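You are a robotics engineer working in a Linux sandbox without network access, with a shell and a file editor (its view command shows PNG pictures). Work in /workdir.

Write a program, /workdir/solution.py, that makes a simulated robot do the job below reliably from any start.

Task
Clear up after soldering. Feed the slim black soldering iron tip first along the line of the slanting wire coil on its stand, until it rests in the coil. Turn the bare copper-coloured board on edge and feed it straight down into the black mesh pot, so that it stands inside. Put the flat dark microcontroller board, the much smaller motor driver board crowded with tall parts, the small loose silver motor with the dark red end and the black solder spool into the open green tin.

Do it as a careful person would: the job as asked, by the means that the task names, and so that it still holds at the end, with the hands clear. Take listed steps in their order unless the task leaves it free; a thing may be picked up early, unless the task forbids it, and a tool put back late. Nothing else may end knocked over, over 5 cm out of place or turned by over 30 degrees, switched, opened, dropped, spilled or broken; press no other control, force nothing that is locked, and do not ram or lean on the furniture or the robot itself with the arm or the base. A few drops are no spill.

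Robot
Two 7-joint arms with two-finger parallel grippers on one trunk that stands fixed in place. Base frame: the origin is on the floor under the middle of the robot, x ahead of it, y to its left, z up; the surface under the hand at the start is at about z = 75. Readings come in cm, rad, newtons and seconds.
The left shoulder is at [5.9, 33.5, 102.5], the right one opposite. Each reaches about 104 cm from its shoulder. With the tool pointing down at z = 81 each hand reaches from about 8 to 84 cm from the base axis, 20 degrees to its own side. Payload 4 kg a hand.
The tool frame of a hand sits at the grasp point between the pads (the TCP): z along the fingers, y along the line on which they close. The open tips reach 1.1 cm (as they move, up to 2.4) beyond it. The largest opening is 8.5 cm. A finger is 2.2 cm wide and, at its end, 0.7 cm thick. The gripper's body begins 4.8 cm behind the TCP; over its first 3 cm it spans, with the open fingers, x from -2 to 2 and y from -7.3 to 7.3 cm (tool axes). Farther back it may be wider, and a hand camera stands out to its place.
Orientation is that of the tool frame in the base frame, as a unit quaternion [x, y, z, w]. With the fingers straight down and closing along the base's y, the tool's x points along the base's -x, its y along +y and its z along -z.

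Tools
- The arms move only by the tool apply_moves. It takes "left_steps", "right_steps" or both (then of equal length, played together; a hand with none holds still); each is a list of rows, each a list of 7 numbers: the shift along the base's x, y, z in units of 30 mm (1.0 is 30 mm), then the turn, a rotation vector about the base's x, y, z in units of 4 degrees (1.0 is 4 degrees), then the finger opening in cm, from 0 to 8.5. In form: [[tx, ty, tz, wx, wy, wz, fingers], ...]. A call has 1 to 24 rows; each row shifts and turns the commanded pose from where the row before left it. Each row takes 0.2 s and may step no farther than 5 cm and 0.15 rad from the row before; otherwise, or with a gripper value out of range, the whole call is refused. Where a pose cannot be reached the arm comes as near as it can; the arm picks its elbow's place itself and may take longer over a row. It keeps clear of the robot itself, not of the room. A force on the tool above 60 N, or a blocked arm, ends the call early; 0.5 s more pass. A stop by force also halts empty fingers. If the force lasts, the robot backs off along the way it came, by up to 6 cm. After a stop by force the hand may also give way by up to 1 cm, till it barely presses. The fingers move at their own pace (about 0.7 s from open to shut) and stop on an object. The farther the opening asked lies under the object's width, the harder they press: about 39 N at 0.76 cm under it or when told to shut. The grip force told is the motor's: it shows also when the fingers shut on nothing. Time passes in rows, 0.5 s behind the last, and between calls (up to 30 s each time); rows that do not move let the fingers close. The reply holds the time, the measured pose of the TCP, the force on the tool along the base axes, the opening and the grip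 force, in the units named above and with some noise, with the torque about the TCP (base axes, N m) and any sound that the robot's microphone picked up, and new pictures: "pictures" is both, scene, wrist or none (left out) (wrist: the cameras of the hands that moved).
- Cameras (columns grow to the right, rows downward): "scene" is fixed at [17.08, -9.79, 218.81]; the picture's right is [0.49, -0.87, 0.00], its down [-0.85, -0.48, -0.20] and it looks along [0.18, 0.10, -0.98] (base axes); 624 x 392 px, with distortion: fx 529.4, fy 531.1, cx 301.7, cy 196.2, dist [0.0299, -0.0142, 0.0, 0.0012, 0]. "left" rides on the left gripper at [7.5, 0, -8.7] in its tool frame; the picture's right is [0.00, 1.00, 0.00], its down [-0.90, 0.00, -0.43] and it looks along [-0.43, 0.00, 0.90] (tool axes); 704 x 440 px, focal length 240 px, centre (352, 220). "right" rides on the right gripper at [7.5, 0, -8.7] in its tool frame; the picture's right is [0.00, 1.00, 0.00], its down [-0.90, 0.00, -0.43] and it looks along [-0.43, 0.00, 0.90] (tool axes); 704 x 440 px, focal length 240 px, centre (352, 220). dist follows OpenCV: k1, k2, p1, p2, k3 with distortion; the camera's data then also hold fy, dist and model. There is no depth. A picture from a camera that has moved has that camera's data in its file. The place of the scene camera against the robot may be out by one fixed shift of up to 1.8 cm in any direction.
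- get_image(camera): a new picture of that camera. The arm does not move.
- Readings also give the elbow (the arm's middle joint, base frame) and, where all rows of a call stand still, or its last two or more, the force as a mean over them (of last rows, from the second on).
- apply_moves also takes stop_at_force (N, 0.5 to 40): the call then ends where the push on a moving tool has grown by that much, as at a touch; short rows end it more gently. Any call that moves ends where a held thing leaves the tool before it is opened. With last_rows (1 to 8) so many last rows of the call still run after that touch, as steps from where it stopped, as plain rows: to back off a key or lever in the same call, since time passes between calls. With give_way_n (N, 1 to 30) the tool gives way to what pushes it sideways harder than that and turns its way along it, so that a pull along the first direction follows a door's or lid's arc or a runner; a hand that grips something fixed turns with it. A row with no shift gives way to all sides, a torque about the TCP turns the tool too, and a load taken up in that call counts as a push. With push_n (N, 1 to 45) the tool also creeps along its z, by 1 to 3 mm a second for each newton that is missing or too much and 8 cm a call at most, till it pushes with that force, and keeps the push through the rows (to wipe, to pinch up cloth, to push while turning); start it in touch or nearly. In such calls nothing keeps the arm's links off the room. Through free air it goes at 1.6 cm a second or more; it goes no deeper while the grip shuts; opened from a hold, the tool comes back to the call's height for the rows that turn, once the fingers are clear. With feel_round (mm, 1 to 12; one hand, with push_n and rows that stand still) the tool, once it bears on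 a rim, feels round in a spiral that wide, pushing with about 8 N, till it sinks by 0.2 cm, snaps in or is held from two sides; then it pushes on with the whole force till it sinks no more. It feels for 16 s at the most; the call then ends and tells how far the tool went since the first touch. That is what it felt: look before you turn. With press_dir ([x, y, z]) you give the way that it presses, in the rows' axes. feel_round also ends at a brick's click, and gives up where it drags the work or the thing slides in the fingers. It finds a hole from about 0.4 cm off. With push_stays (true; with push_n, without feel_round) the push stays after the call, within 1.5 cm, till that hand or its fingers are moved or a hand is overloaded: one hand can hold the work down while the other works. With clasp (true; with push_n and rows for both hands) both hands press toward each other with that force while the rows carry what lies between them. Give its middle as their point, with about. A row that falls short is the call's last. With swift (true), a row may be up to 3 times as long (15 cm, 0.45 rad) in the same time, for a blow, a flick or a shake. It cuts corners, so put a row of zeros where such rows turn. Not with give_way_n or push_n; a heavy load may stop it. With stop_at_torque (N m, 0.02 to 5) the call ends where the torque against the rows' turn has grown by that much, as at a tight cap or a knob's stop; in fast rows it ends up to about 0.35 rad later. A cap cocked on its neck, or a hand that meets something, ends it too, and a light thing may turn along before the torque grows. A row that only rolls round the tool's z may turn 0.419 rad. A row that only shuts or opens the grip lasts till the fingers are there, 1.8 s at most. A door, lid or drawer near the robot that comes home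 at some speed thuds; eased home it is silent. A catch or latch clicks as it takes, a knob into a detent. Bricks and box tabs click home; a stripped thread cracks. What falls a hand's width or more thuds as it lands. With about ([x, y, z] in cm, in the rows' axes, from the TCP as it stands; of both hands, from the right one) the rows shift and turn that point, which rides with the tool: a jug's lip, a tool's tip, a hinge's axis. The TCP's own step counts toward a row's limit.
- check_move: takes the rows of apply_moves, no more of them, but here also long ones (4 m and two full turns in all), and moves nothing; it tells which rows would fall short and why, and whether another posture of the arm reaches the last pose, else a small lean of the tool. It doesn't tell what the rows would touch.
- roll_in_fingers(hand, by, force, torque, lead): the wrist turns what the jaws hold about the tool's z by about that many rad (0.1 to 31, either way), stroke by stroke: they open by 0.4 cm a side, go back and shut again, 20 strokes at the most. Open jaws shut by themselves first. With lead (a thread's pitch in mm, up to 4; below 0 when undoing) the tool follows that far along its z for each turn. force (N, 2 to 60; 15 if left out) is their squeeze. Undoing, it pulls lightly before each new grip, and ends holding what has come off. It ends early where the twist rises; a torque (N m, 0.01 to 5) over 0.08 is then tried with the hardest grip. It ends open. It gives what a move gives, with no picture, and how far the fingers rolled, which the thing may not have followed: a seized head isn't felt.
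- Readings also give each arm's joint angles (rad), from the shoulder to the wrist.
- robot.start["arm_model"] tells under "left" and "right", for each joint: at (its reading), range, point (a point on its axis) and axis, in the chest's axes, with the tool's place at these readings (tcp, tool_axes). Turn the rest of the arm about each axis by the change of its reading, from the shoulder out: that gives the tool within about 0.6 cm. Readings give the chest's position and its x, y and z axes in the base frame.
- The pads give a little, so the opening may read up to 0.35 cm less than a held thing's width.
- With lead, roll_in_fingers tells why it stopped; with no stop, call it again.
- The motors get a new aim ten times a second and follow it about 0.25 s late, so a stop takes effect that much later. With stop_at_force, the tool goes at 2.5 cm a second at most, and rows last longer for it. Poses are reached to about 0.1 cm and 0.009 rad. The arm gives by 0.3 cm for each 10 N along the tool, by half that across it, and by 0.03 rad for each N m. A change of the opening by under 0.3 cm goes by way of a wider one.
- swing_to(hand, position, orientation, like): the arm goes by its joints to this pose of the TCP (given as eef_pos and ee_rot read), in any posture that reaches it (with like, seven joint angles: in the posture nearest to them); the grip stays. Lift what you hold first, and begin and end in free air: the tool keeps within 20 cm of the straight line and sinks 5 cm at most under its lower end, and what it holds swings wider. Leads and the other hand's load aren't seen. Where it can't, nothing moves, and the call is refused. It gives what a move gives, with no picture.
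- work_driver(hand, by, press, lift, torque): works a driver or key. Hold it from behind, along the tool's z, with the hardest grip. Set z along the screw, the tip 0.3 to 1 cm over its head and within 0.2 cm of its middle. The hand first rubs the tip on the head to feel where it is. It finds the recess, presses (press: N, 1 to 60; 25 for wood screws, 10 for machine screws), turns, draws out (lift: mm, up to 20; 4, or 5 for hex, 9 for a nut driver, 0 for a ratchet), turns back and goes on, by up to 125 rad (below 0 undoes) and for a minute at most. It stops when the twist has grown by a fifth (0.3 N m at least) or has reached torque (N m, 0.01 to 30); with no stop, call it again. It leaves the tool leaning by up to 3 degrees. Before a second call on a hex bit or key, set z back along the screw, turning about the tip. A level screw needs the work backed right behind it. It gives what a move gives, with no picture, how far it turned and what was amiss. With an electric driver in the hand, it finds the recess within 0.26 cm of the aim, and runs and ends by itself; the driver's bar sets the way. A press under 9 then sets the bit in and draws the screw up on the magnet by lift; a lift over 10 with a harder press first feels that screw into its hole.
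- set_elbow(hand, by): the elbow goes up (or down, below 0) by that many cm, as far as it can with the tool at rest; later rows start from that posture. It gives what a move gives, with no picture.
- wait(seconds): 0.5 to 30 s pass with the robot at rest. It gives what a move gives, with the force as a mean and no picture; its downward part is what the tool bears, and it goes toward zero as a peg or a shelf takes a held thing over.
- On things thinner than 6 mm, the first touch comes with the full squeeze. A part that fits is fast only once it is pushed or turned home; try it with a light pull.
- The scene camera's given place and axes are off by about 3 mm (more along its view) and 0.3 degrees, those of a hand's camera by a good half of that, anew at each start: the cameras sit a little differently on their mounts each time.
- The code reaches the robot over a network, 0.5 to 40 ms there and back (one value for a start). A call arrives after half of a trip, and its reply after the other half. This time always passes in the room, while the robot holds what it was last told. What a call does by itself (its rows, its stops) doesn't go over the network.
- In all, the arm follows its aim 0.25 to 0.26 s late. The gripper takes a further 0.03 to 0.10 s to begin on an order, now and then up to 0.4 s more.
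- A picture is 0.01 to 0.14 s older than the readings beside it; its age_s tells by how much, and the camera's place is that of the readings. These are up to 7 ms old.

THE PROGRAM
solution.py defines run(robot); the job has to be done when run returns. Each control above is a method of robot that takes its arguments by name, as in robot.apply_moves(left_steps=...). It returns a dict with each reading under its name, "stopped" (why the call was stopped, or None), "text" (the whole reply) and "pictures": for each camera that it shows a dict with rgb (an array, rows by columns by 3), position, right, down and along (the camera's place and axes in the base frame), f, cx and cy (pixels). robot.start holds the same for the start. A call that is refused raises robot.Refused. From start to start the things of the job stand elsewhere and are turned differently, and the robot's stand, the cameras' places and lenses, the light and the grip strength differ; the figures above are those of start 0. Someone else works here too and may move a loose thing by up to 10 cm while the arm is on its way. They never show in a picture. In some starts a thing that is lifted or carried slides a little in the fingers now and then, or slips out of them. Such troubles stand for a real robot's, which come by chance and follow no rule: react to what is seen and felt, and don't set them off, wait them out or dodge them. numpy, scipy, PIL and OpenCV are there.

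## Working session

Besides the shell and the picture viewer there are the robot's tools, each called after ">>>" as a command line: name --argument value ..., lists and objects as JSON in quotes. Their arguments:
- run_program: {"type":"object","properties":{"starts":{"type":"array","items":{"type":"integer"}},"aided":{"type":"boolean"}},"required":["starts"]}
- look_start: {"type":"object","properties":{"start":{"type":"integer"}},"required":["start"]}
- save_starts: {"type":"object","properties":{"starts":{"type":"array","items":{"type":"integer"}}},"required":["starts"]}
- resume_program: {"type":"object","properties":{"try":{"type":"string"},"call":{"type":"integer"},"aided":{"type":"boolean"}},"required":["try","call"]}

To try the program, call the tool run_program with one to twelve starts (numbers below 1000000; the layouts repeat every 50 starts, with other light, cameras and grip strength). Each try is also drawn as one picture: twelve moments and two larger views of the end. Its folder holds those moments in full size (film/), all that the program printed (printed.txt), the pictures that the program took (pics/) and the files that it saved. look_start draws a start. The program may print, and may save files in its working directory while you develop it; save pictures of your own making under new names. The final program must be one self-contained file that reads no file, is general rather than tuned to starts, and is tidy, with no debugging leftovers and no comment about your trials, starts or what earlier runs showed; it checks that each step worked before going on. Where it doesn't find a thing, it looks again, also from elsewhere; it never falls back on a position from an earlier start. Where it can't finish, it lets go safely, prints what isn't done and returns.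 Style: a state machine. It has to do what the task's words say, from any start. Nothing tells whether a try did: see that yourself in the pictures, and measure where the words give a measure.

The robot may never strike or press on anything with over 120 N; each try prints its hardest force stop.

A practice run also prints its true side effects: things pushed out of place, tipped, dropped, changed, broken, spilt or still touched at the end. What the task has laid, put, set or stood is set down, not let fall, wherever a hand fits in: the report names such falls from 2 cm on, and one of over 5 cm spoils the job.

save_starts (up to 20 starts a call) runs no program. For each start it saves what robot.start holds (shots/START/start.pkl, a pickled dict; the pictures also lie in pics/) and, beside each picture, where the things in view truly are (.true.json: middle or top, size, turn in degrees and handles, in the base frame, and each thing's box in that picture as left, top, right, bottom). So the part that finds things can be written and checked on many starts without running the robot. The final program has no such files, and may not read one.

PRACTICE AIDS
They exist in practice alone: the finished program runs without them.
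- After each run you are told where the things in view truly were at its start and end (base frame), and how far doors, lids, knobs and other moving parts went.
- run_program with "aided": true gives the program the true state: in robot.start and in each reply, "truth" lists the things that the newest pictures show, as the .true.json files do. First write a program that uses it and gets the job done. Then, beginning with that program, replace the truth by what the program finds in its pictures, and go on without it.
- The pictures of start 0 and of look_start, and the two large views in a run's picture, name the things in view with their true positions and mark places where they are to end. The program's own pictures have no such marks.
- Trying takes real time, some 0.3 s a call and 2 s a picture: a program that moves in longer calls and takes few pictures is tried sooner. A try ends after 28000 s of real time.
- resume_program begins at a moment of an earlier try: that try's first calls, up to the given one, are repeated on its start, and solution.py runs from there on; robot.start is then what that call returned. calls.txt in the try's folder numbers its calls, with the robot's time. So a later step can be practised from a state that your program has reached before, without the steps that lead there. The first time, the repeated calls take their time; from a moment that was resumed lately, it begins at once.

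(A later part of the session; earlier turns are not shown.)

```bash
cd /workdir; cat > tools/mont.py <<'E'
import sys,pickle,cv2,numpy as np
def load(s): return pickle.load(open(f'/workdir/shots/{s}/start.pkl','rb'))
def mont(ims,cols):
    h=max(i.shape[0] for i in ims); w=max(i.shape[1] for i in ims)
    rows=(len(ims)+cols-1)//cols
    M=np.zeros((rows*h,cols*w,3),np.uint8)
    for k,i in enumerate(ims):
        if i.ndim==2: i=np.dstack([i]*3)
        M[k//cols*h:k//cols*h+i.shape[0],k%cols*w:k%cols*w+i.shape[1]]=i
    return M
def save(n,rgb): cv2.imwrite(n,np.ascontiguousarray(rgb[...,::-1]))
if __name__=='__main__':
    ims=[]
    for s in sys.argv[2:]:
        d=load(int(s))
        for c in ['scene','right','left']:
            im=d['pictures'][c]['rgb'].copy(); cv2.putText(im,f'{s} {c}',(5,15),0,0.5,(255,255,0)); ims.append(im)
    save(sys.argv[1],mont(ims,3))
E
python3 tools/mont.py v/a.png 1 2 3; python3 tools/mont.py v/b.png 5 7 11; python3 -c "
from tools.mont import *
for s in range(40):
    d=load(s); p=d['pictures']
    print(s,d['left_eef_pos'],d['left_ee_rot'],d['right_eef_pos'],d['chest position'],p['scene']['position'],p['scene']['f'],p['scene']['rgb'].shape,p['left']['f'],p['right']['f'],p['left']['rgb'].shape,'dist' in p['left'])
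"
```

```text
0 [50.63, 19.77, 105.29] [0.0, 1.0, 0.0, 0.0] [43.84, -13.85, 109.43] [-0.0, 0.0, 102.48] [ 17.08  -9.79 218.81] 529.4 (392, 624, 3) 239.5 239.5 (440, 704, 3) False
1 [48.21, 25.07, 102.1] [0.0, 1.0, 0.0, 0.0] [50.06, -21.19, 102.81] [-0.0, -0.01, 102.48] [ 68.   -21.94 217.27] 488.8 (392, 624, 3) 239.5 239.5 (440, 704, 3) False
2 [45.97, 29.04, 109.97] [0.0, 1.0, 0.0, 0.001] [42.56, -17.44, 106.13] [-0.0, -0.01, 102.49] [ 80.92  -5.77 219.55] 529.4 (392, 624, 3) 239.5 239.5 (440, 704, 3) False
3 [47.22, 26.88, 108.76] [0.0, 1.0, 0.0, 0.0] [45.44, -7.03, 104.52] [-0.0, -0.01, 102.49] [ 75.04 -19.55 187.75] 370.9 (392, 624, 3) 239.5 239.5 (440, 704, 3) False
4 [44.7, 30.93, 111.62] [0.0, 1.0, 0.0, 0.001] [52.56, -13.81, 101.54] [-0.0, -0.01, 102.48] [ 20.86  -1.6  182.25] 397.8 (392, 624, 3) 239.5 239.5 (440, 704, 3) False
5 [48.19, 25.09, 107.31] [0.0, 1.0, 0.0, 0.0] [42.91, -16.55, 109.98] [-0.0, -0.0, 102.48] [ 64.8   15.35 176.61] 383.2 (392, 624, 3) 239.5 239.5 (440, 704, 3) False
6 [44.24, 37.81, 104.86] [0.0, 1.0, 0.0, 0.0] [44.59, -11.21, 108.08] [-0.0, -0.0, 102.5] [ 55.02  20.97 186.38] 453.0 (392, 624, 3) 239.5 239.5 (440, 704, 3) False
7 [47.99, 25.54, 107.41] [0.0, 1.0, 0.0, 0.0] [43.34, -15.36, 108.67] [-0.01, -0.01, 102.5] [ 80.38   0.88 220.97] 529.4 (392, 624, 3) 239.5 239.5 (440, 704, 3) False
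8 [43.51, 14.84, 105.15] [0.0, 1.0, 0.0, 0.0] [48.79, -24.0, 103.34] [0.01, -0.0, 102.47] [ 72.64 -17.34 174.75] 466.2 (392, 624, 3) 239.5 239.5 (440, 704, 3) False
9 [49.16, 23.13, 104.07] [0.0, 1.0, 0.0, 0.0] [49.42, -22.59, 102.68] [-0.0, -0.01, 102.48] [ 80.71 -14.61 176.08] 507.8 (392, 624, 3) 239.5 239.5 (440, 704, 3) False
10 [39.66, 23.25, 111.29] [0.0, 1.0, 0.0, 0.0] [44.16, -12.8, 109.38] [0.01, 0.01, 102.48] [ 56.39  20.71 185.09] 529.4 (392, 624, 3) 239.5 239.5 (440, 704, 3) False
11 [48.92, 23.68, 105.23] [0.0, 1.0, 0.0, 0.0] [43.04, -16.2, 111.86] [-0.0, -0.01, 102.49] [ 78.31  -2.2  186.63] 529.4 (392, 624, 3) 239.5 239.5 (440, 704, 3) False
12 [47.72, 25.97, 108.42] [0.0, 1.0, 0.0, 0.0] [42.2, -18.29, 106.42] [0.01, -0.01, 102.48] [ 52.49   1.46 190.4 ] 529.4 (392, 624, 3) 239.5 239.5 (440, 704, 3) False
13 [51.08, 36.38, 103.39] [0.0, 1.0, 0.0, 0.0] [44.68, -10.85, 105.18] [-0.0, 0.0, 102.48] [ 48.48  25.55 223.57] 502.6 (392, 624, 3) 239.5 239.5 (440, 704, 3) False
14 [47.42, 26.59, 104.61] [0.0, 1.0, 0.0, 0.0] [43.51, -14.89, 112.02] [-0.01, -0.01, 102.48] [ 75.38  -1.79 178.81] 498.7 (392, 624, 3) 239.5 239.5 (440, 704, 3) False
15 [47.67, 40.74, 108.35] [0.0, 1.0, 0.0, 0.001] [45.49, -6.6, 110.1] [0.0, 0.0, 102.48] [ 69.01   5.36 183.63] 408.2 (392, 624, 3) 239.5 239.5 (440, 704, 3) False
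16 [47.04, 27.19, 101.33] [0.0, 1.0, 0.0, 0.0] [52.32, -14.59, 102.39] [-0.01, 0.01, 102.48] [  6.83   8.47 173.28] 516.1 (392, 624, 3) 239.5 239.5 (440, 704, 3) False
17 [41.02, 20.8, 110.93] [0.0, 1.0, 0.0, 0.0] [42.36, -17.87, 111.64] [0.01, 0.01, 102.47] [ 52.55  12.82 187.63] 414.6 (392, 624, 3) 239.5 239.5 (440, 704, 3) False
18 [49.82, 21.71, 102.33] [0.0, 1.0, 0.0, 0.0] [51.87, -16.21, 103.74] [0.01, 0.01, 102.5] [ 73.34  -6.67 183.99] 474.3 (392, 624, 3) 239.5 239.5 (440, 704, 3) False
19 [52.46, 25.35, 102.55] [0.0, 1.0, 0.0, 0.0] [48.33, -24.86, 105.44] [-0.03, -0.0, 102.48] [ 80.35   1.7  175.41] 464.6 (392, 624, 3) 239.5 239.5 (440, 704, 3) False
20 [44.86, 10.15, 109.02] [0.0, 1.0, 0.0, 0.0] [47.12, -27.14, 106.18] [0.01, -0.01, 102.48] [ 71.58 -19.29 185.89] 349.3 (392, 624, 3) 239.5 239.5 (440, 704, 3) False
21 [41.73, 19.34, 109.07] [0.0, 1.0, 0.0, 0.0] [49.95, -21.36, 101.5] [0.01, 0.01, 102.49] [ 72.36  19.91 178.81] 437.9 (392, 624, 3) 239.5 239.5 (440, 704, 3) False
22 [46.91, 27.46, 102.17] [0.0, 1.0, 0.0, 0.001] [50.83, -19.22, 102.21] [0.01, -0.0, 102.46] [  2.7   -6.99 185.39] 440.8 (392, 624, 3) 239.5 239.5 (440, 704, 3) False
23 [42.21, 18.22, 109.38] [0.0, 1.0, 0.0, 0.0] [49.23, -23.08, 101.7] [-0.01, -0.0, 102.48] [ 75.65  -7.29 216.95] 529.4 (392, 624, 3) 239.5 239.5 (440, 704, 3) False
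24 [44.12, 31.79, 106.9] [0.0, 1.0, 0.0, 0.001] [45.17, -8.56, 104.81] [0.0, -0.01, 102.47] [ 68.38   4.74 176.39] 415.4 (392, 624, 3) 239.5 239.5 (440, 704, 3) False
25 [44.08, 13.12, 105.07] [0.0, 1.0, 0.0, 0.0] [46.28, -28.54, 107.7] [0.02, -0.01, 102.49] [ 52.59  16.76 187.64] 414.9 (392, 624, 3) 239.5 239.5 (440, 704, 3) False
26 [48.03, 25.45, 107.33] [0.0, 1.0, 0.0, 0.0] [43.16, -15.84, 111.03] [-0.02, 0.01, 102.48] [ 65.97 -12.36 189.66] 379.1 (392, 624, 3) 239.5 239.5 (440, 704, 3) False
27 [50.34, 20.48, 105.61] [0.0, 1.0, 0.0, 0.0] [51.18, -18.25, 101.68] [-0.02, 0.02, 102.48] [ 74.8    3.7  174.91] 451.5 (392, 624, 3) 239.5 239.5 (440, 704, 3) False
28 [51.3, 36.02, 103.94] [0.0, 1.0, 0.0, 0.0] [44.18, -12.82, 104.62] [-0.01, 0.01, 102.49] [ 49.49  44.69 210.21] 511.7 (392, 624, 3) 239.5 239.5 (440, 704, 3) False
29 [47.19, 26.93, 102.18] [0.0, 1.0, 0.0, 0.0] [49.69, -22.06, 104.76] [0.01, -0.01, 102.49] [ 77.54 -23.81 228.27] 507.2 (392, 624, 3) 239.5 239.5 (440, 704, 3) False
30 [46.88, 41.65, 101.23] [0.0, 1.0, 0.0, 0.001] [45.5, -6.62, 109.24] [-0.03, -0.0, 102.47] [ 59.06  23.55 178.48] 440.8 (392, 624, 3) 239.5 239.5 (440, 704, 3) False
31 [52.27, 34.71, 102.44] [0.0, 1.0, 0.0, 0.001] [43.01, -16.25, 108.07] [-0.0, 0.01, 102.49] [ 61.7   26.6  224.01] 413.3 (392, 624, 3) 239.5 239.5 (440, 704, 3) False
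32 [49.18, 23.13, 105.28] [0.0, 1.0, 0.0, 0.0] [44.19, -12.75, 110.4] [0.0, 0.01, 102.48] [  0.36   0.79 180.01] 525.0 (392, 624, 3) 239.5 239.5 (440, 704, 3) False
33 [53.37, 10.17, 101.13] [0.0, 1.0, 0.0, 0.0] [49.24, -23.02, 103.07] [-0.02, -0.01, 102.48] [ 19.7  -30.25 214.2 ] 529.4 (392, 624, 3) 239.5 239.5 (440, 704, 3) False
34 [50.26, 20.68, 101.37] [0.0, 1.0, 0.0, 0.0] [49.59, -22.29, 103.88] [-0.0, 0.0, 102.49] [ 93.44 -16.93 214.71] 529.4 (392, 624, 3) 239.5 239.5 (440, 704, 3) False
35 [47.19, 27.01, 110.41] [0.0, 1.0, 0.0, 0.0] [43.68, -14.32, 106.04] [0.01, -0.0, 102.47] [ 71.79  18.75 183.92] 420.9 (392, 624, 3) 239.5 239.5 (440, 704, 3) False
36 [48.86, 23.77, 105.38] [0.0, 1.0, 0.0, 0.0] [44.68, -10.91, 105.92] [0.01, -0.02, 102.48] [ 86.39  11.49 188.47] 442.4 (392, 624, 3) 239.5 239.5 (440, 704, 3) False
37 [41.68, 19.43, 107.1] [0.0, 1.0, 0.0, 0.0] [43.54, -14.79, 105.53] [0.01, 0.01, 102.48] [ 69.66  14.26 179.23] 455.1 (392, 624, 3) 239.5 239.5 (440, 704, 3) False
38 [50.28, 20.64, 103.94] [0.0, 1.0, 0.0, 0.0] [43.37, -15.28, 105.45] [-0.01, 0.0, 102.48] [ 91.17  27.86 208.87] 529.4 (392, 624, 3) 239.5 239.5 (440, 704, 3) False
39 [42.06, 18.56, 109.03] [0.0, 1.0, 0.0, 0.0] [51.02, -18.68, 102.89] [0.0, -0.01, 102.48] [ 75.37  -2.39 190.13] 445.5 (392, 624, 3) 239.5 239.5 (440, 704, 3) False
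```

View /workdir/v/a.png

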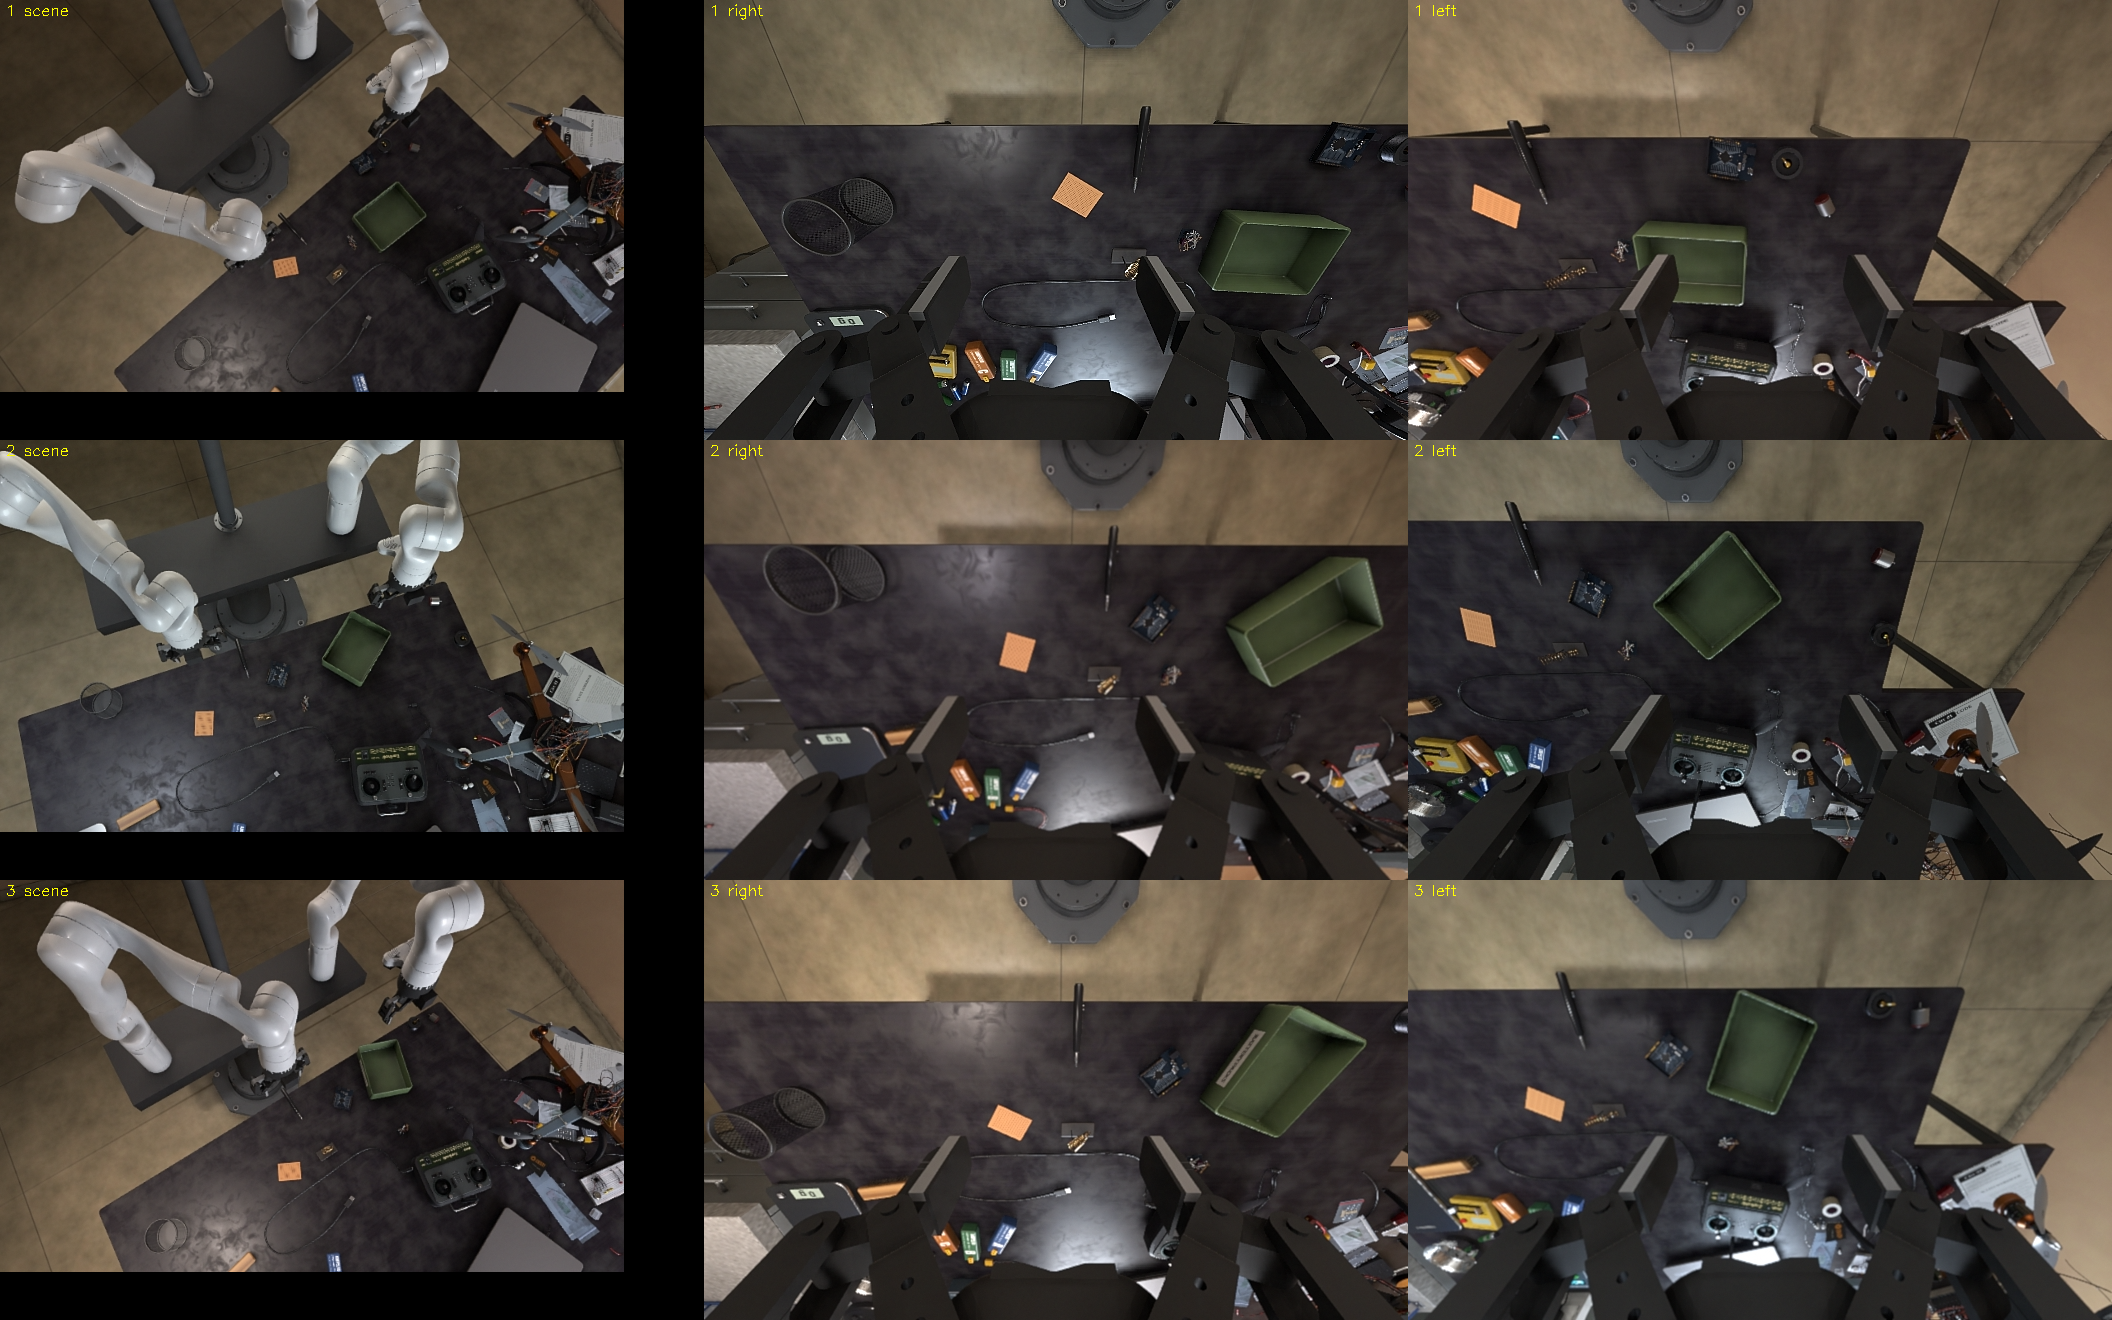

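View /workdir/v/b.png

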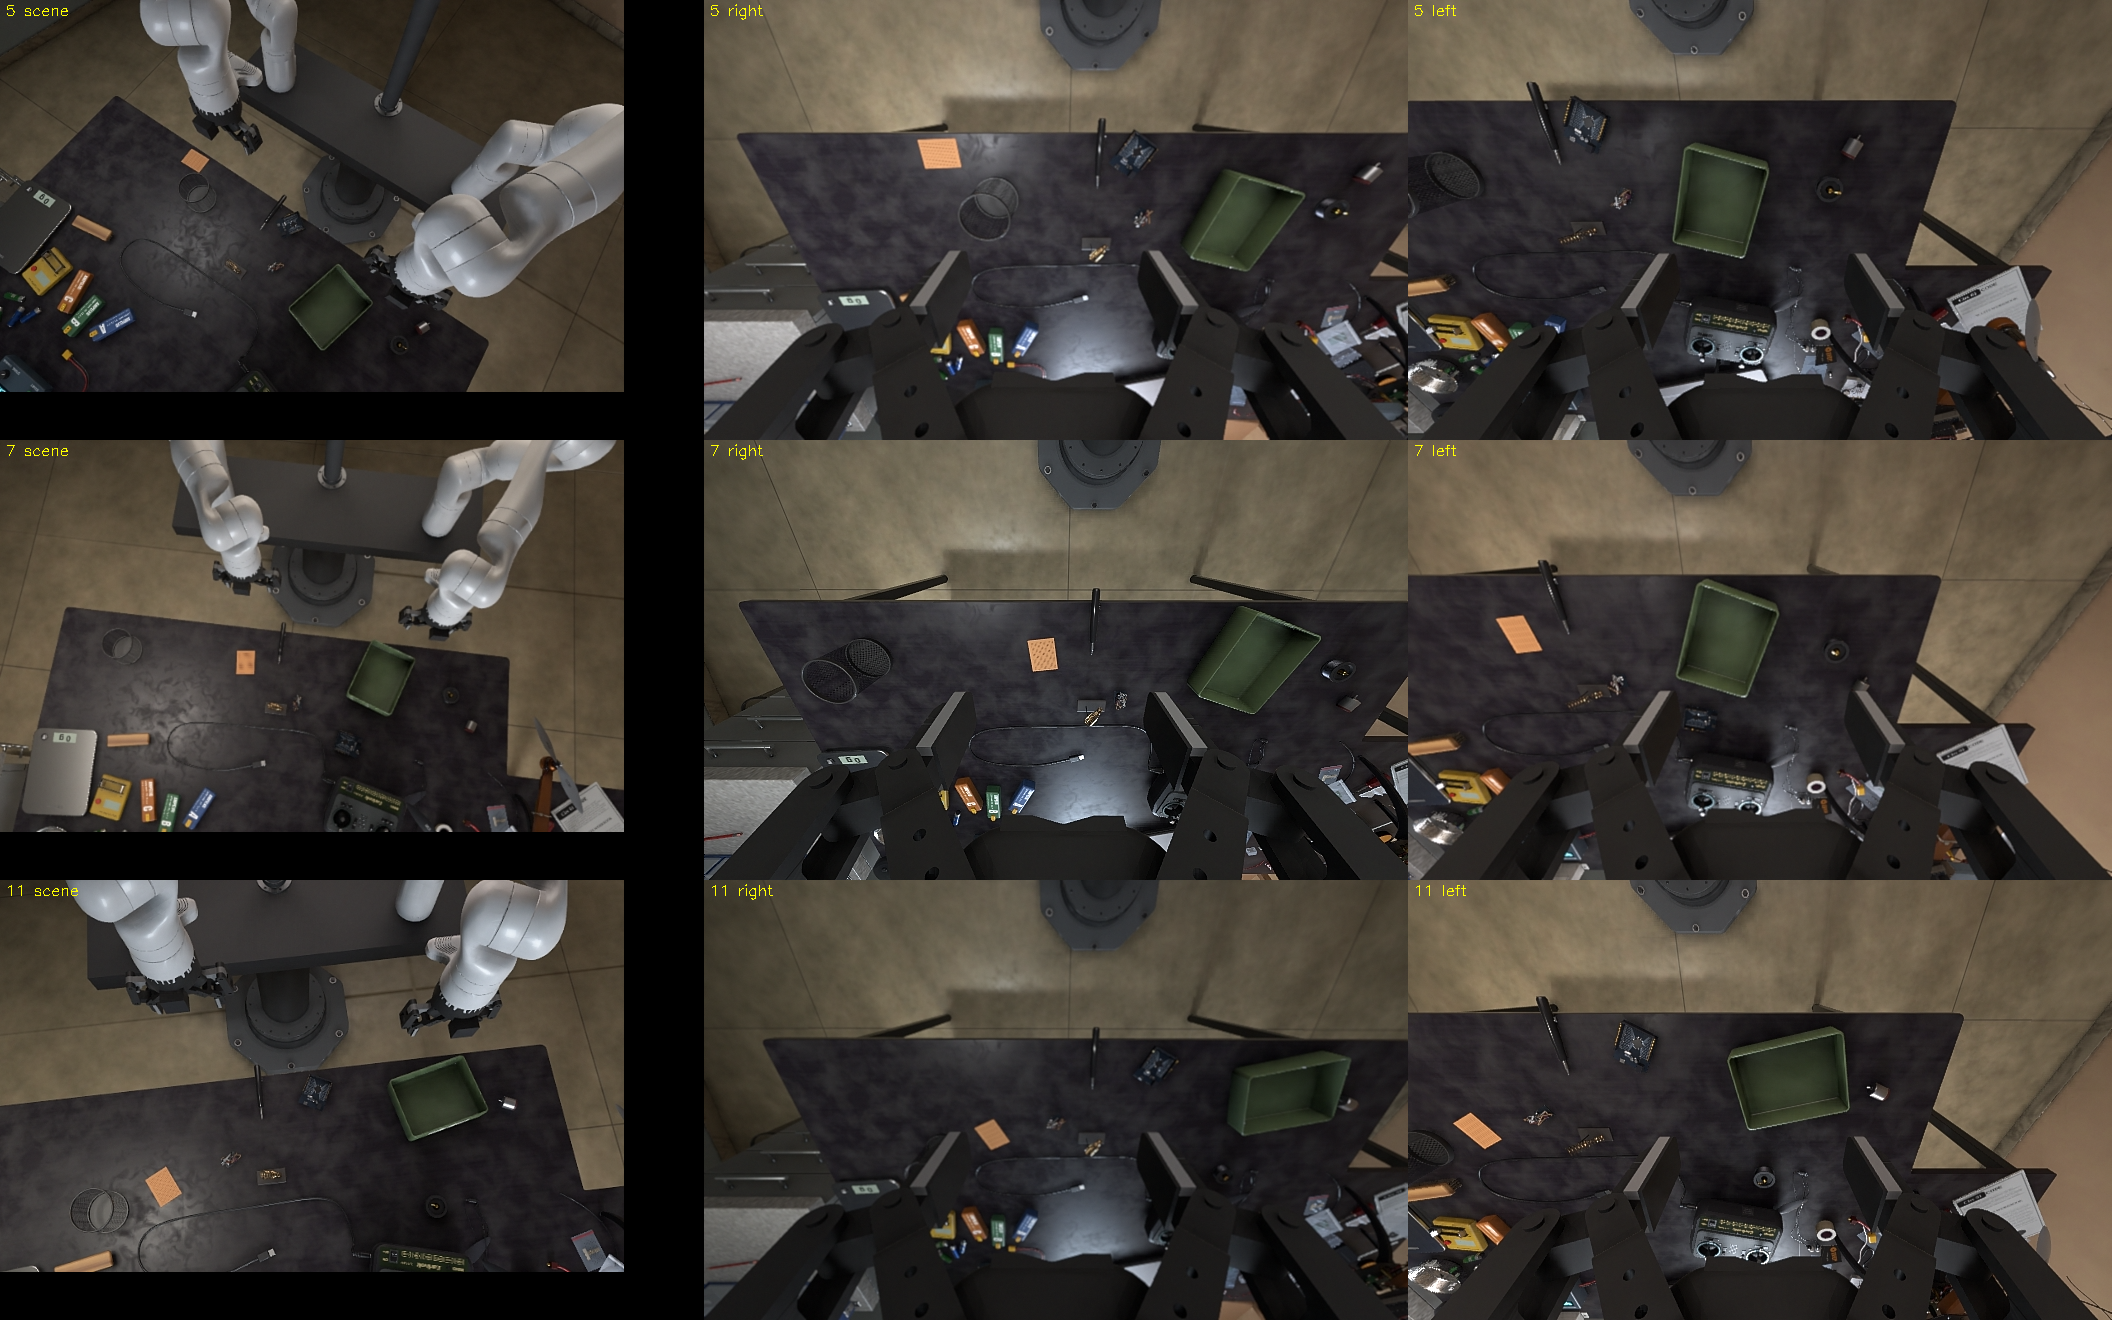

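>>> run_program --starts '[0]' --aided true

```text
start 0: the program ran to its end; ended at 60 s after 51 calls; force stops 0; side effects: none; picture: runs/003_start0/film.png
truly, at the start (base frame, cm): cordless soldering iron middle [38.8, -8.8, 75.6], turned -90.0 degrees; iron stand coil top [57.0, -6.0, 76.2], turned -90.0 degrees; copper perfboard middle [50.0, -6.9, 75.1], turned -171.0 degrees; pen pot top [56.5, -43.3, 75.4], turned 31.0 degrees; microcontroller board middle [40.2, -16.8, 75.7], turned 108.0 degrees; battery tin top [50.0, 22.0, 75.4], turned -90.0 degrees; motor driver board middle [65.6, 15.9, 76.4], turned 176.0 degrees; small brushed motor middle [38.8, 19.0, 76.2], turned 21.0 degrees; solder spool middle [37.3, 36.8, 76.7], turned 97.0 degrees; battery tin middle [50.0, 22.0, 77.5], turned -90.0 degrees; iron stand middle [57.0, -8.0, 78.2], turned -90.0 degrees; clockwise propeller middle [84.1, 33.4, 98.0], turned -90.0 degrees; front right motor middle [84.1, 33.4, 94.8], turned to -0.0 degrees (shut 0.0, open 360.0); round data plug middle [74.2, 8.2, 77.1], turned -14.0 degrees; pitch stick middle [82.8, 12.5, 82.2], turned to 0.0 degrees (shut 0.0, open 24.0); broken propeller middle [76.3, 31.0, 75.3], turned 121.0 degrees
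truly, at the end (base frame, cm): cordless soldering iron middle [38.8, -8.8, 75.6], turned -90.0 degrees; iron stand coil top [57.0, -6.0, 76.2], turned -90.0 degrees; copper perfboard middle [50.0, -6.9, 75.1], turned -171.0 degrees; pen pot top [56.5, -43.3, 75.4], turned 31.0 degrees; microcontroller board middle [40.2, -16.8, 75.7], turned 108.0 degrees; battery tin top [50.0, 22.0, 75.4], turned -90.0 degrees; motor driver board middle [65.6, 15.9, 76.4], turned 176.0 degrees; small brushed motor middle [38.8, 19.0, 76.2], turned 21.0 degrees; solder spool middle [37.3, 36.8, 76.7], turned 97.0 degrees; iron stand middle [57.0, -8.0, 78.2], turned -90.0 degrees; data cable middle [67.6, -16.2, 75.3]; usb plug middle [72.3, -11.2, 75.4], turned 17.0 degrees; iron power switch middle [35.8, -8.0, 75.3], slid to 0.0 (shut 0.0, open 0.6); battery tin middle [50.0, 22.0, 77.5], turned -90.0 degrees; round data plug middle [74.2, 8.2, 77.1], turned -14.0 degrees; anticlockwise propeller middle [63.9, 58.5, 98.0], turned -90.0 degrees
truly, parts that move: front right motor turns from 0 (shut) to 360 (open) degrees: -0 at the start, -0 to -0 on the way, -0 at the end; pitch stick turns from 0 (shut) to 24 (open) degrees: 0 at the start, 0 to 0 on the way, 0 at the end; roll gimbal turns from 0 (shut) to 24 (open) degrees: -0 at the start, -0 to -0 on the way, -0 at the end; front left motor turns from 0 (shut) to 360 (open) degrees: 0 at the start, 0 to 0 on the way, 0 at the end; antenna turns from 0 (shut) to 90 (open) degrees: 0 at the start, 0 to 0 on the way, 0 at the end; yaw gimbal turns from 0 (shut) to 24 (open) degrees: -0 at the start, -0 to -0 on the way, -0 at the end; transmitter power switch slides from 0 (shut) to 8 (open) mm: 0 at the start, 0 to 0 on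 the way, 0 at the end; roll trim slider slides from -8 (shut) to 8 (open) mm: -0 at the start, -0 to -0 on the way, -0 at the end
<class 'list'> ['Refused', '__class__', '__delattr__', '__dict__', '__dir__', '__doc__', '__eq__', '__firstlineno__', '__format__', '__ge__', '__getattr__', '__getattribute__', '__getstate__', '__gt__', '__hash__', '__init__', '__init_subclass__', '__le__', '__lt__', '__module__', '__ne__', '__new__', '__reduce__', '__reduce_ex__', '__repr__', '__setattr__', '__sizeof__', '__static_attributes__', '__str__', '__subclasshook__', '__weakref__', '_answer', '_n', 'start']
small brushed motor [44.3 19.  81. ] [44.27 19.21 81.04] 3.4
solder spool [42.8 36.8 82. ] [42.59 36.69 81.94] 7.3
motor driver board [71.1 15.9 82. ] [71.23 15.8  81.96] 13.7
battery tin [55.5 22.  88. ] [55.42 22.18 87.79] 19.2
cordless soldering iron [44.3 -8.8 81. ] [44.21 -8.86 81.03] 24.5
microcontroller board [ 45.7 -16.8  81. ] [ 45.72 -16.98  80.94] 28.0
copper perfboard [55.5 -6.9 84. ] [55.57 -6.87 84.03] 31.6
pen pot_top [ 62.  -43.3  92. ] [ 62.01 -43.19  92.11] 36.0
iron stand [62.5 -8.  86. ] [62.61 -8.01 85.88] 41.6
clock: 41.6
left_eef_pos: [45.0, 34.72, 99.86]
left_ee_rot: [0.001, 1.0, 0.0, -0.002]
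left_contact_force: [0.4, -0.2, 0.5]
left_moment: [-0.03, -0.02, -0.02]
left_grip_width: 8.52
left_grip_force: 0.1
left_joint angles: [-0.714, 0.38, -0.916, 1.71, 0.319, 1.213, 2.861]
left_elbow: [16.82, 43.4, 141.86]
right_eef_pos: [62.61, -8.01, 85.88]
right_ee_rot: [0.0, 1.0, 0.001, -0.003]
right_contact_force: [-0.2, 0.4, 0.1]
right_moment: [0.0, -0.02, 0.03]
right_grip_width: 8.52
right_grip_force: 0.1
right_joint angles: [0.176, 0.97, -0.571, 1.045, 0.483, 1.25, 2.452]
right_elbow: [40.08, -27.54, 126.69]
right joints allow a turn about the tool's z of: [6.283, -0.698]
chest position: [-0.0, 0.0, 102.48]
chest axes: [[1.0, 0.0, 0.0], [0.0, 1.0, 0.0], [0.0, 0.0, 1.0]]
side [59.80704804 -8.         86.37747554] [59.8  -8.08 86.39] [0.316, 0.674, -0.356, 1.693, 0.869, 0.59, 1.897]
side2 [57.         -3.4433741  86.33483622] [57.81 -4.61 94.92] [-0.068, 1.421, -2.054, 1.339, 1.595, 1.845, 3.06]
side3 [ 57.         -12.5566259   86.33483622] [ 56.84 -12.51  86.19] [-0.054, 1.19, -1.356, 1.276, 1.211, 1.649, 0.414]
```

```bash
cd /workdir; ls runs/003_start0 runs/003_start0/*/ | head -60; cat runs/003_start0/calls.txt | head -8; cat > tools/sv.py <<'E'
import sys,pickle,cv2,numpy as np
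sys.path.insert(0,'/workdir')
from tools.mont import *
sh=pickle.load(open(sys.argv[1]+'/shots.pkl','rb'))
idx=[int(a) for a in sys.argv[4:]] or range(len(sh))
ims=[]
for i in idx:
    im=sh[i]['pic']['rgb'].copy(); cv2.putText(im,f"{i} {sh[i]['tag']}",(5,15),0,0.5,(255,255,0)); ims.append(im)
save(sys.argv[2],mont(ims,int(sys.argv[3])))
E
python3 tools/sv.py runs/003_start0 v/a.png 3 0 1 2 3 4 5 6 7 12;  python3 tools/sv.py runs/003_start0 v/b.png 2 8 9 10 11
```

```text
runs/003_start0:
calls.txt
film
film.png
pics
printed.txt
shots.pkl
solution.py

runs/003_start0/film/:
00_0s.png
01_6s.png
02_12s.png
03_17s.png
04_23s.png
05_29s.png
06_29s.png
07_35s.png
08_42s.png
09_47s.png
10_56s.png
11_60s.png

runs/003_start0/pics/:
000_left.json
000_left.png
000_right.json
000_right.png
000_scene.json
000_scene.png
004_left.json
004_left.png
009_left.json
009_left.png
014_left.json
014_left.png
019_left.json
019_left.png
025_right.json
025_right.png
029_right.json
029_right.png
034_right.json
034_right.png
039_right.json
039_right.png
044_right.json
044_right.png
048_right.json
048_right.png
053_right.json
053_right.png
058_right.json
058_right.png
060_right.json
060_right.png
1 0.8 s apply_moves
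2 2.1 s apply_moves
3 3.4 s apply_moves
4 3.4 s get_image
5 4.5 s apply_moves
6 6.0 s apply_moves
7 7.3 s apply_moves
8 7.3 s get_image
```

View /workdir/v/a.png

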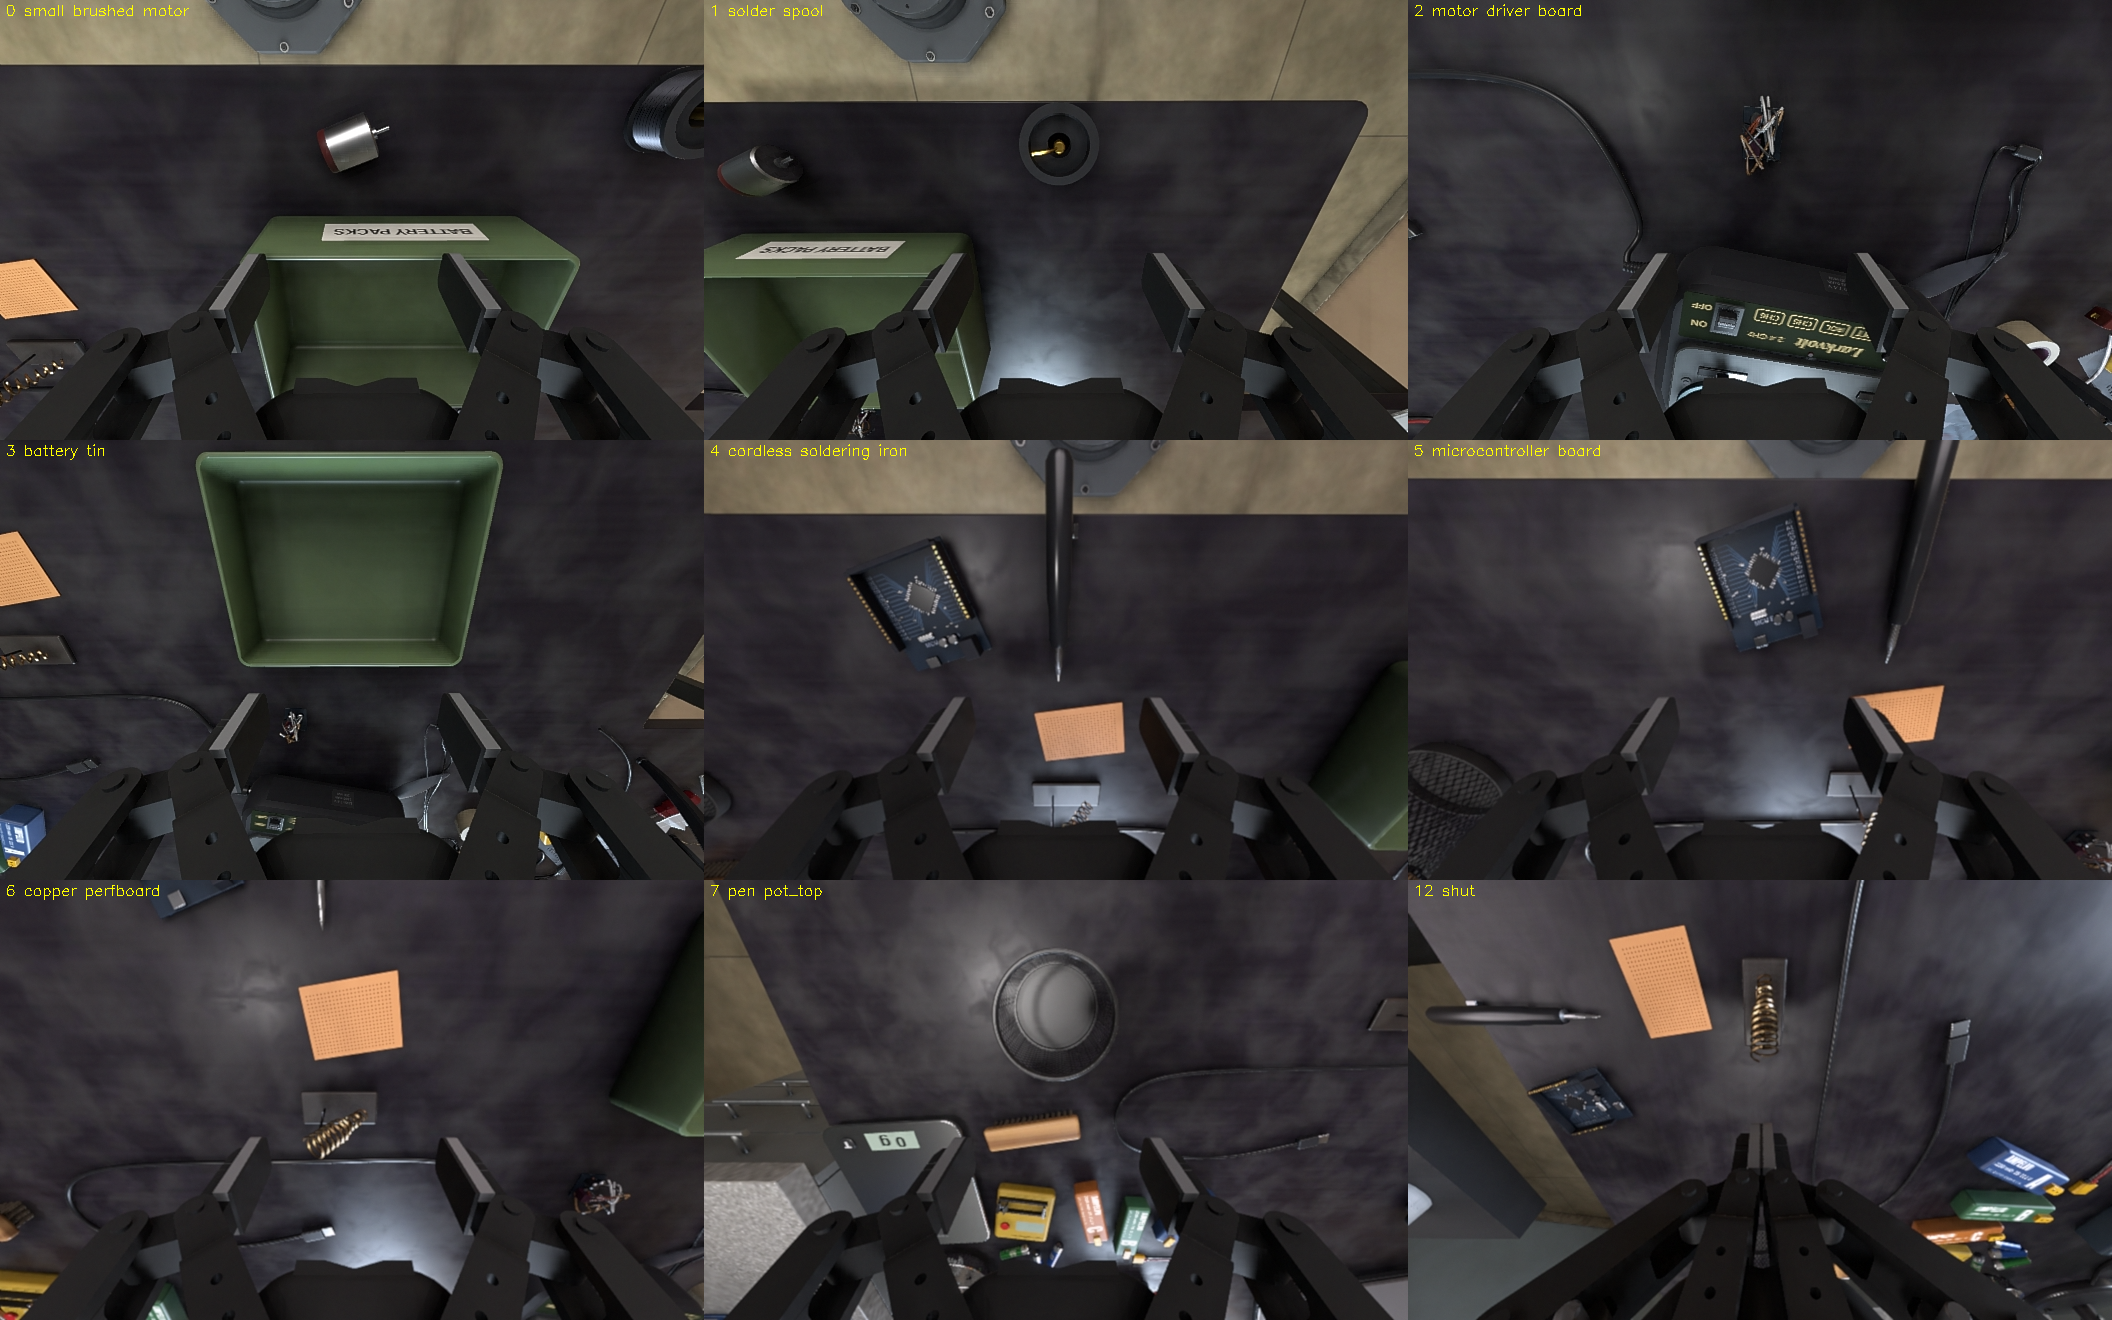

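View /workdir/v/b.png

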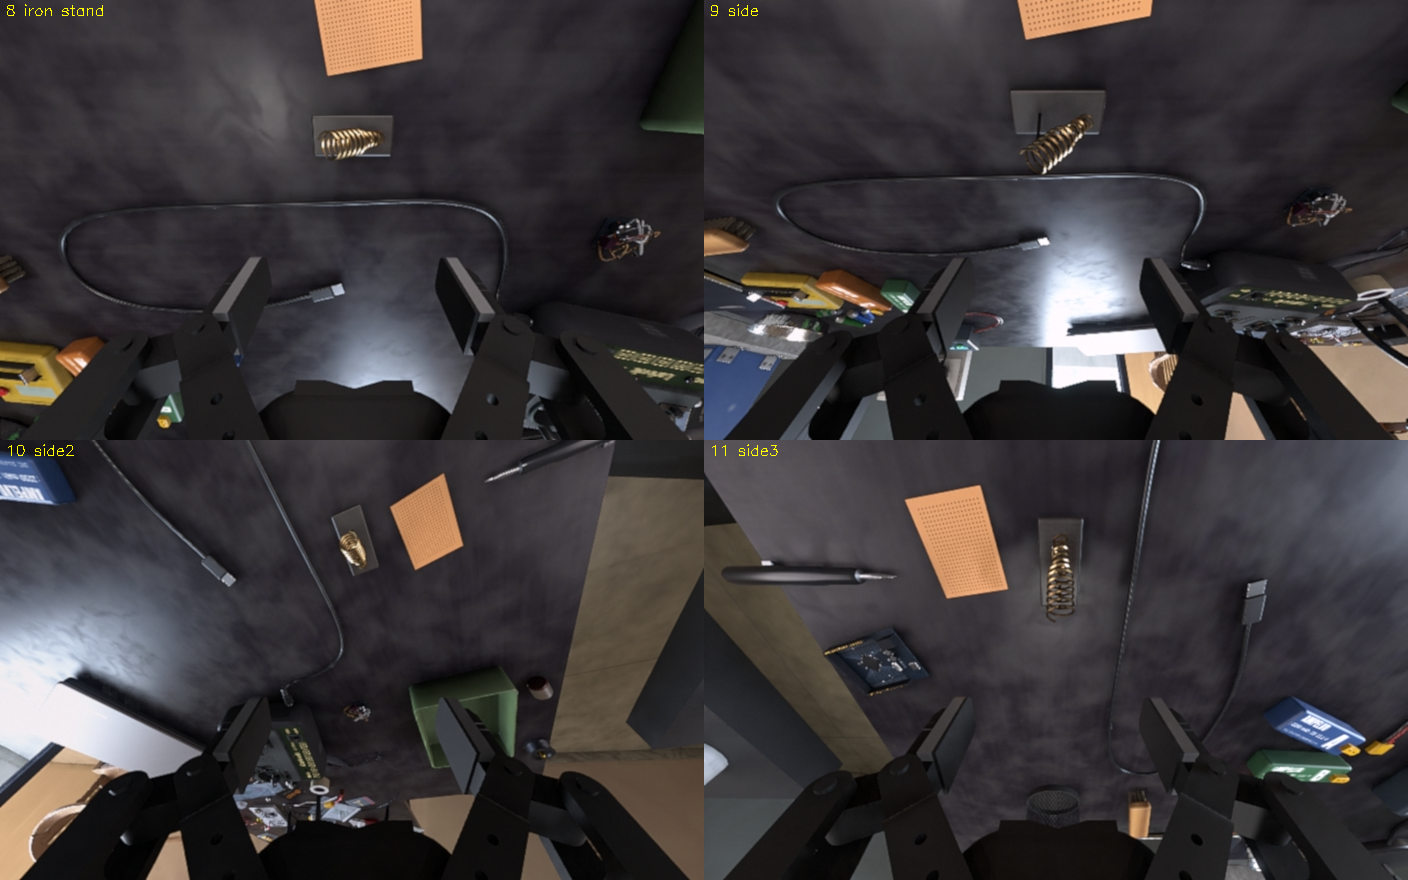

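```bash
cd /workdir; cat > tools/geo.py <<'E'
import numpy as np,cv2,pickle
from tools.mont import mont,save
def proj(pic,P):
    d=np.asarray(P,float)-pic['position']
    z=d@pic['along']
    return np.stack([pic['cx']+pic['f']*(d@pic['right'])/z,pic['cy']+pic['f']*(d@pic['down'])/z],-1)
def plane(pic,o,u,v,w,h,s):
    """resample on plane: o centre, u right, v down; w,h in cm; s px/cm"""
    a=(np.arange(int(w*s))-w*s/2+.5)/s; b=(np.arange(int(h*s))-h*s/2+.5)/s
    P=np.array(o)+a[None,:,None]*np.array(u)+b[:,None,None]*np.array(v)
    q=(proj(pic,P)-0.5).astype(np.float32)
    return cv2.remap(pic['rgb'],q[...,0],q[...,1],cv2.INTER_CUBIC)
def grid(im,s,step=1):
    im=im.copy(); h,w=im.shape[:2]
    for k in range(-40,41):
        for j in range(-40,41):
            x=int(w/2+k*s*step); y=int(h/2+j*s*step)
            if 0<=x<w and 0<=y<h: cv2.circle(im,(x,y),2 if k==0 or j==0 else 1,(0,255,0),-1)
    return im
def gam(im,g=0.6): return (255*(im/255.)**g).astype(np.uint8)
E
python3 -c "
from tools.geo import *
sh=pickle.load(open('runs/003_start0/shots.pkl','rb'))
ims=[]
for i in (9,6,5): ims.append(grid(gam(plane(sh[i]['pic'],[57,-8,78],[0,1,0],[0,0,-1],10,10,60)),60))
ims.append(grid(gam(plane(sh[8]['pic'],[57,-8,75.3],[0,1,0],[1,0,0],10,10,60)),60))
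ims.append(grid(gam(plane(sh[11]['pic'],[57,-8,78.5],[0,.6,-.8],[1,0,0],10,10,60)),60))
ims.append(grid(gam(plane(sh[4]['pic'],[39.8,-8.8,75.6],[1,0,0],[0,-1,0],15,15,40)),40))
save('v/a.png',mont(ims,3))
"
```

```text
(no output)
```

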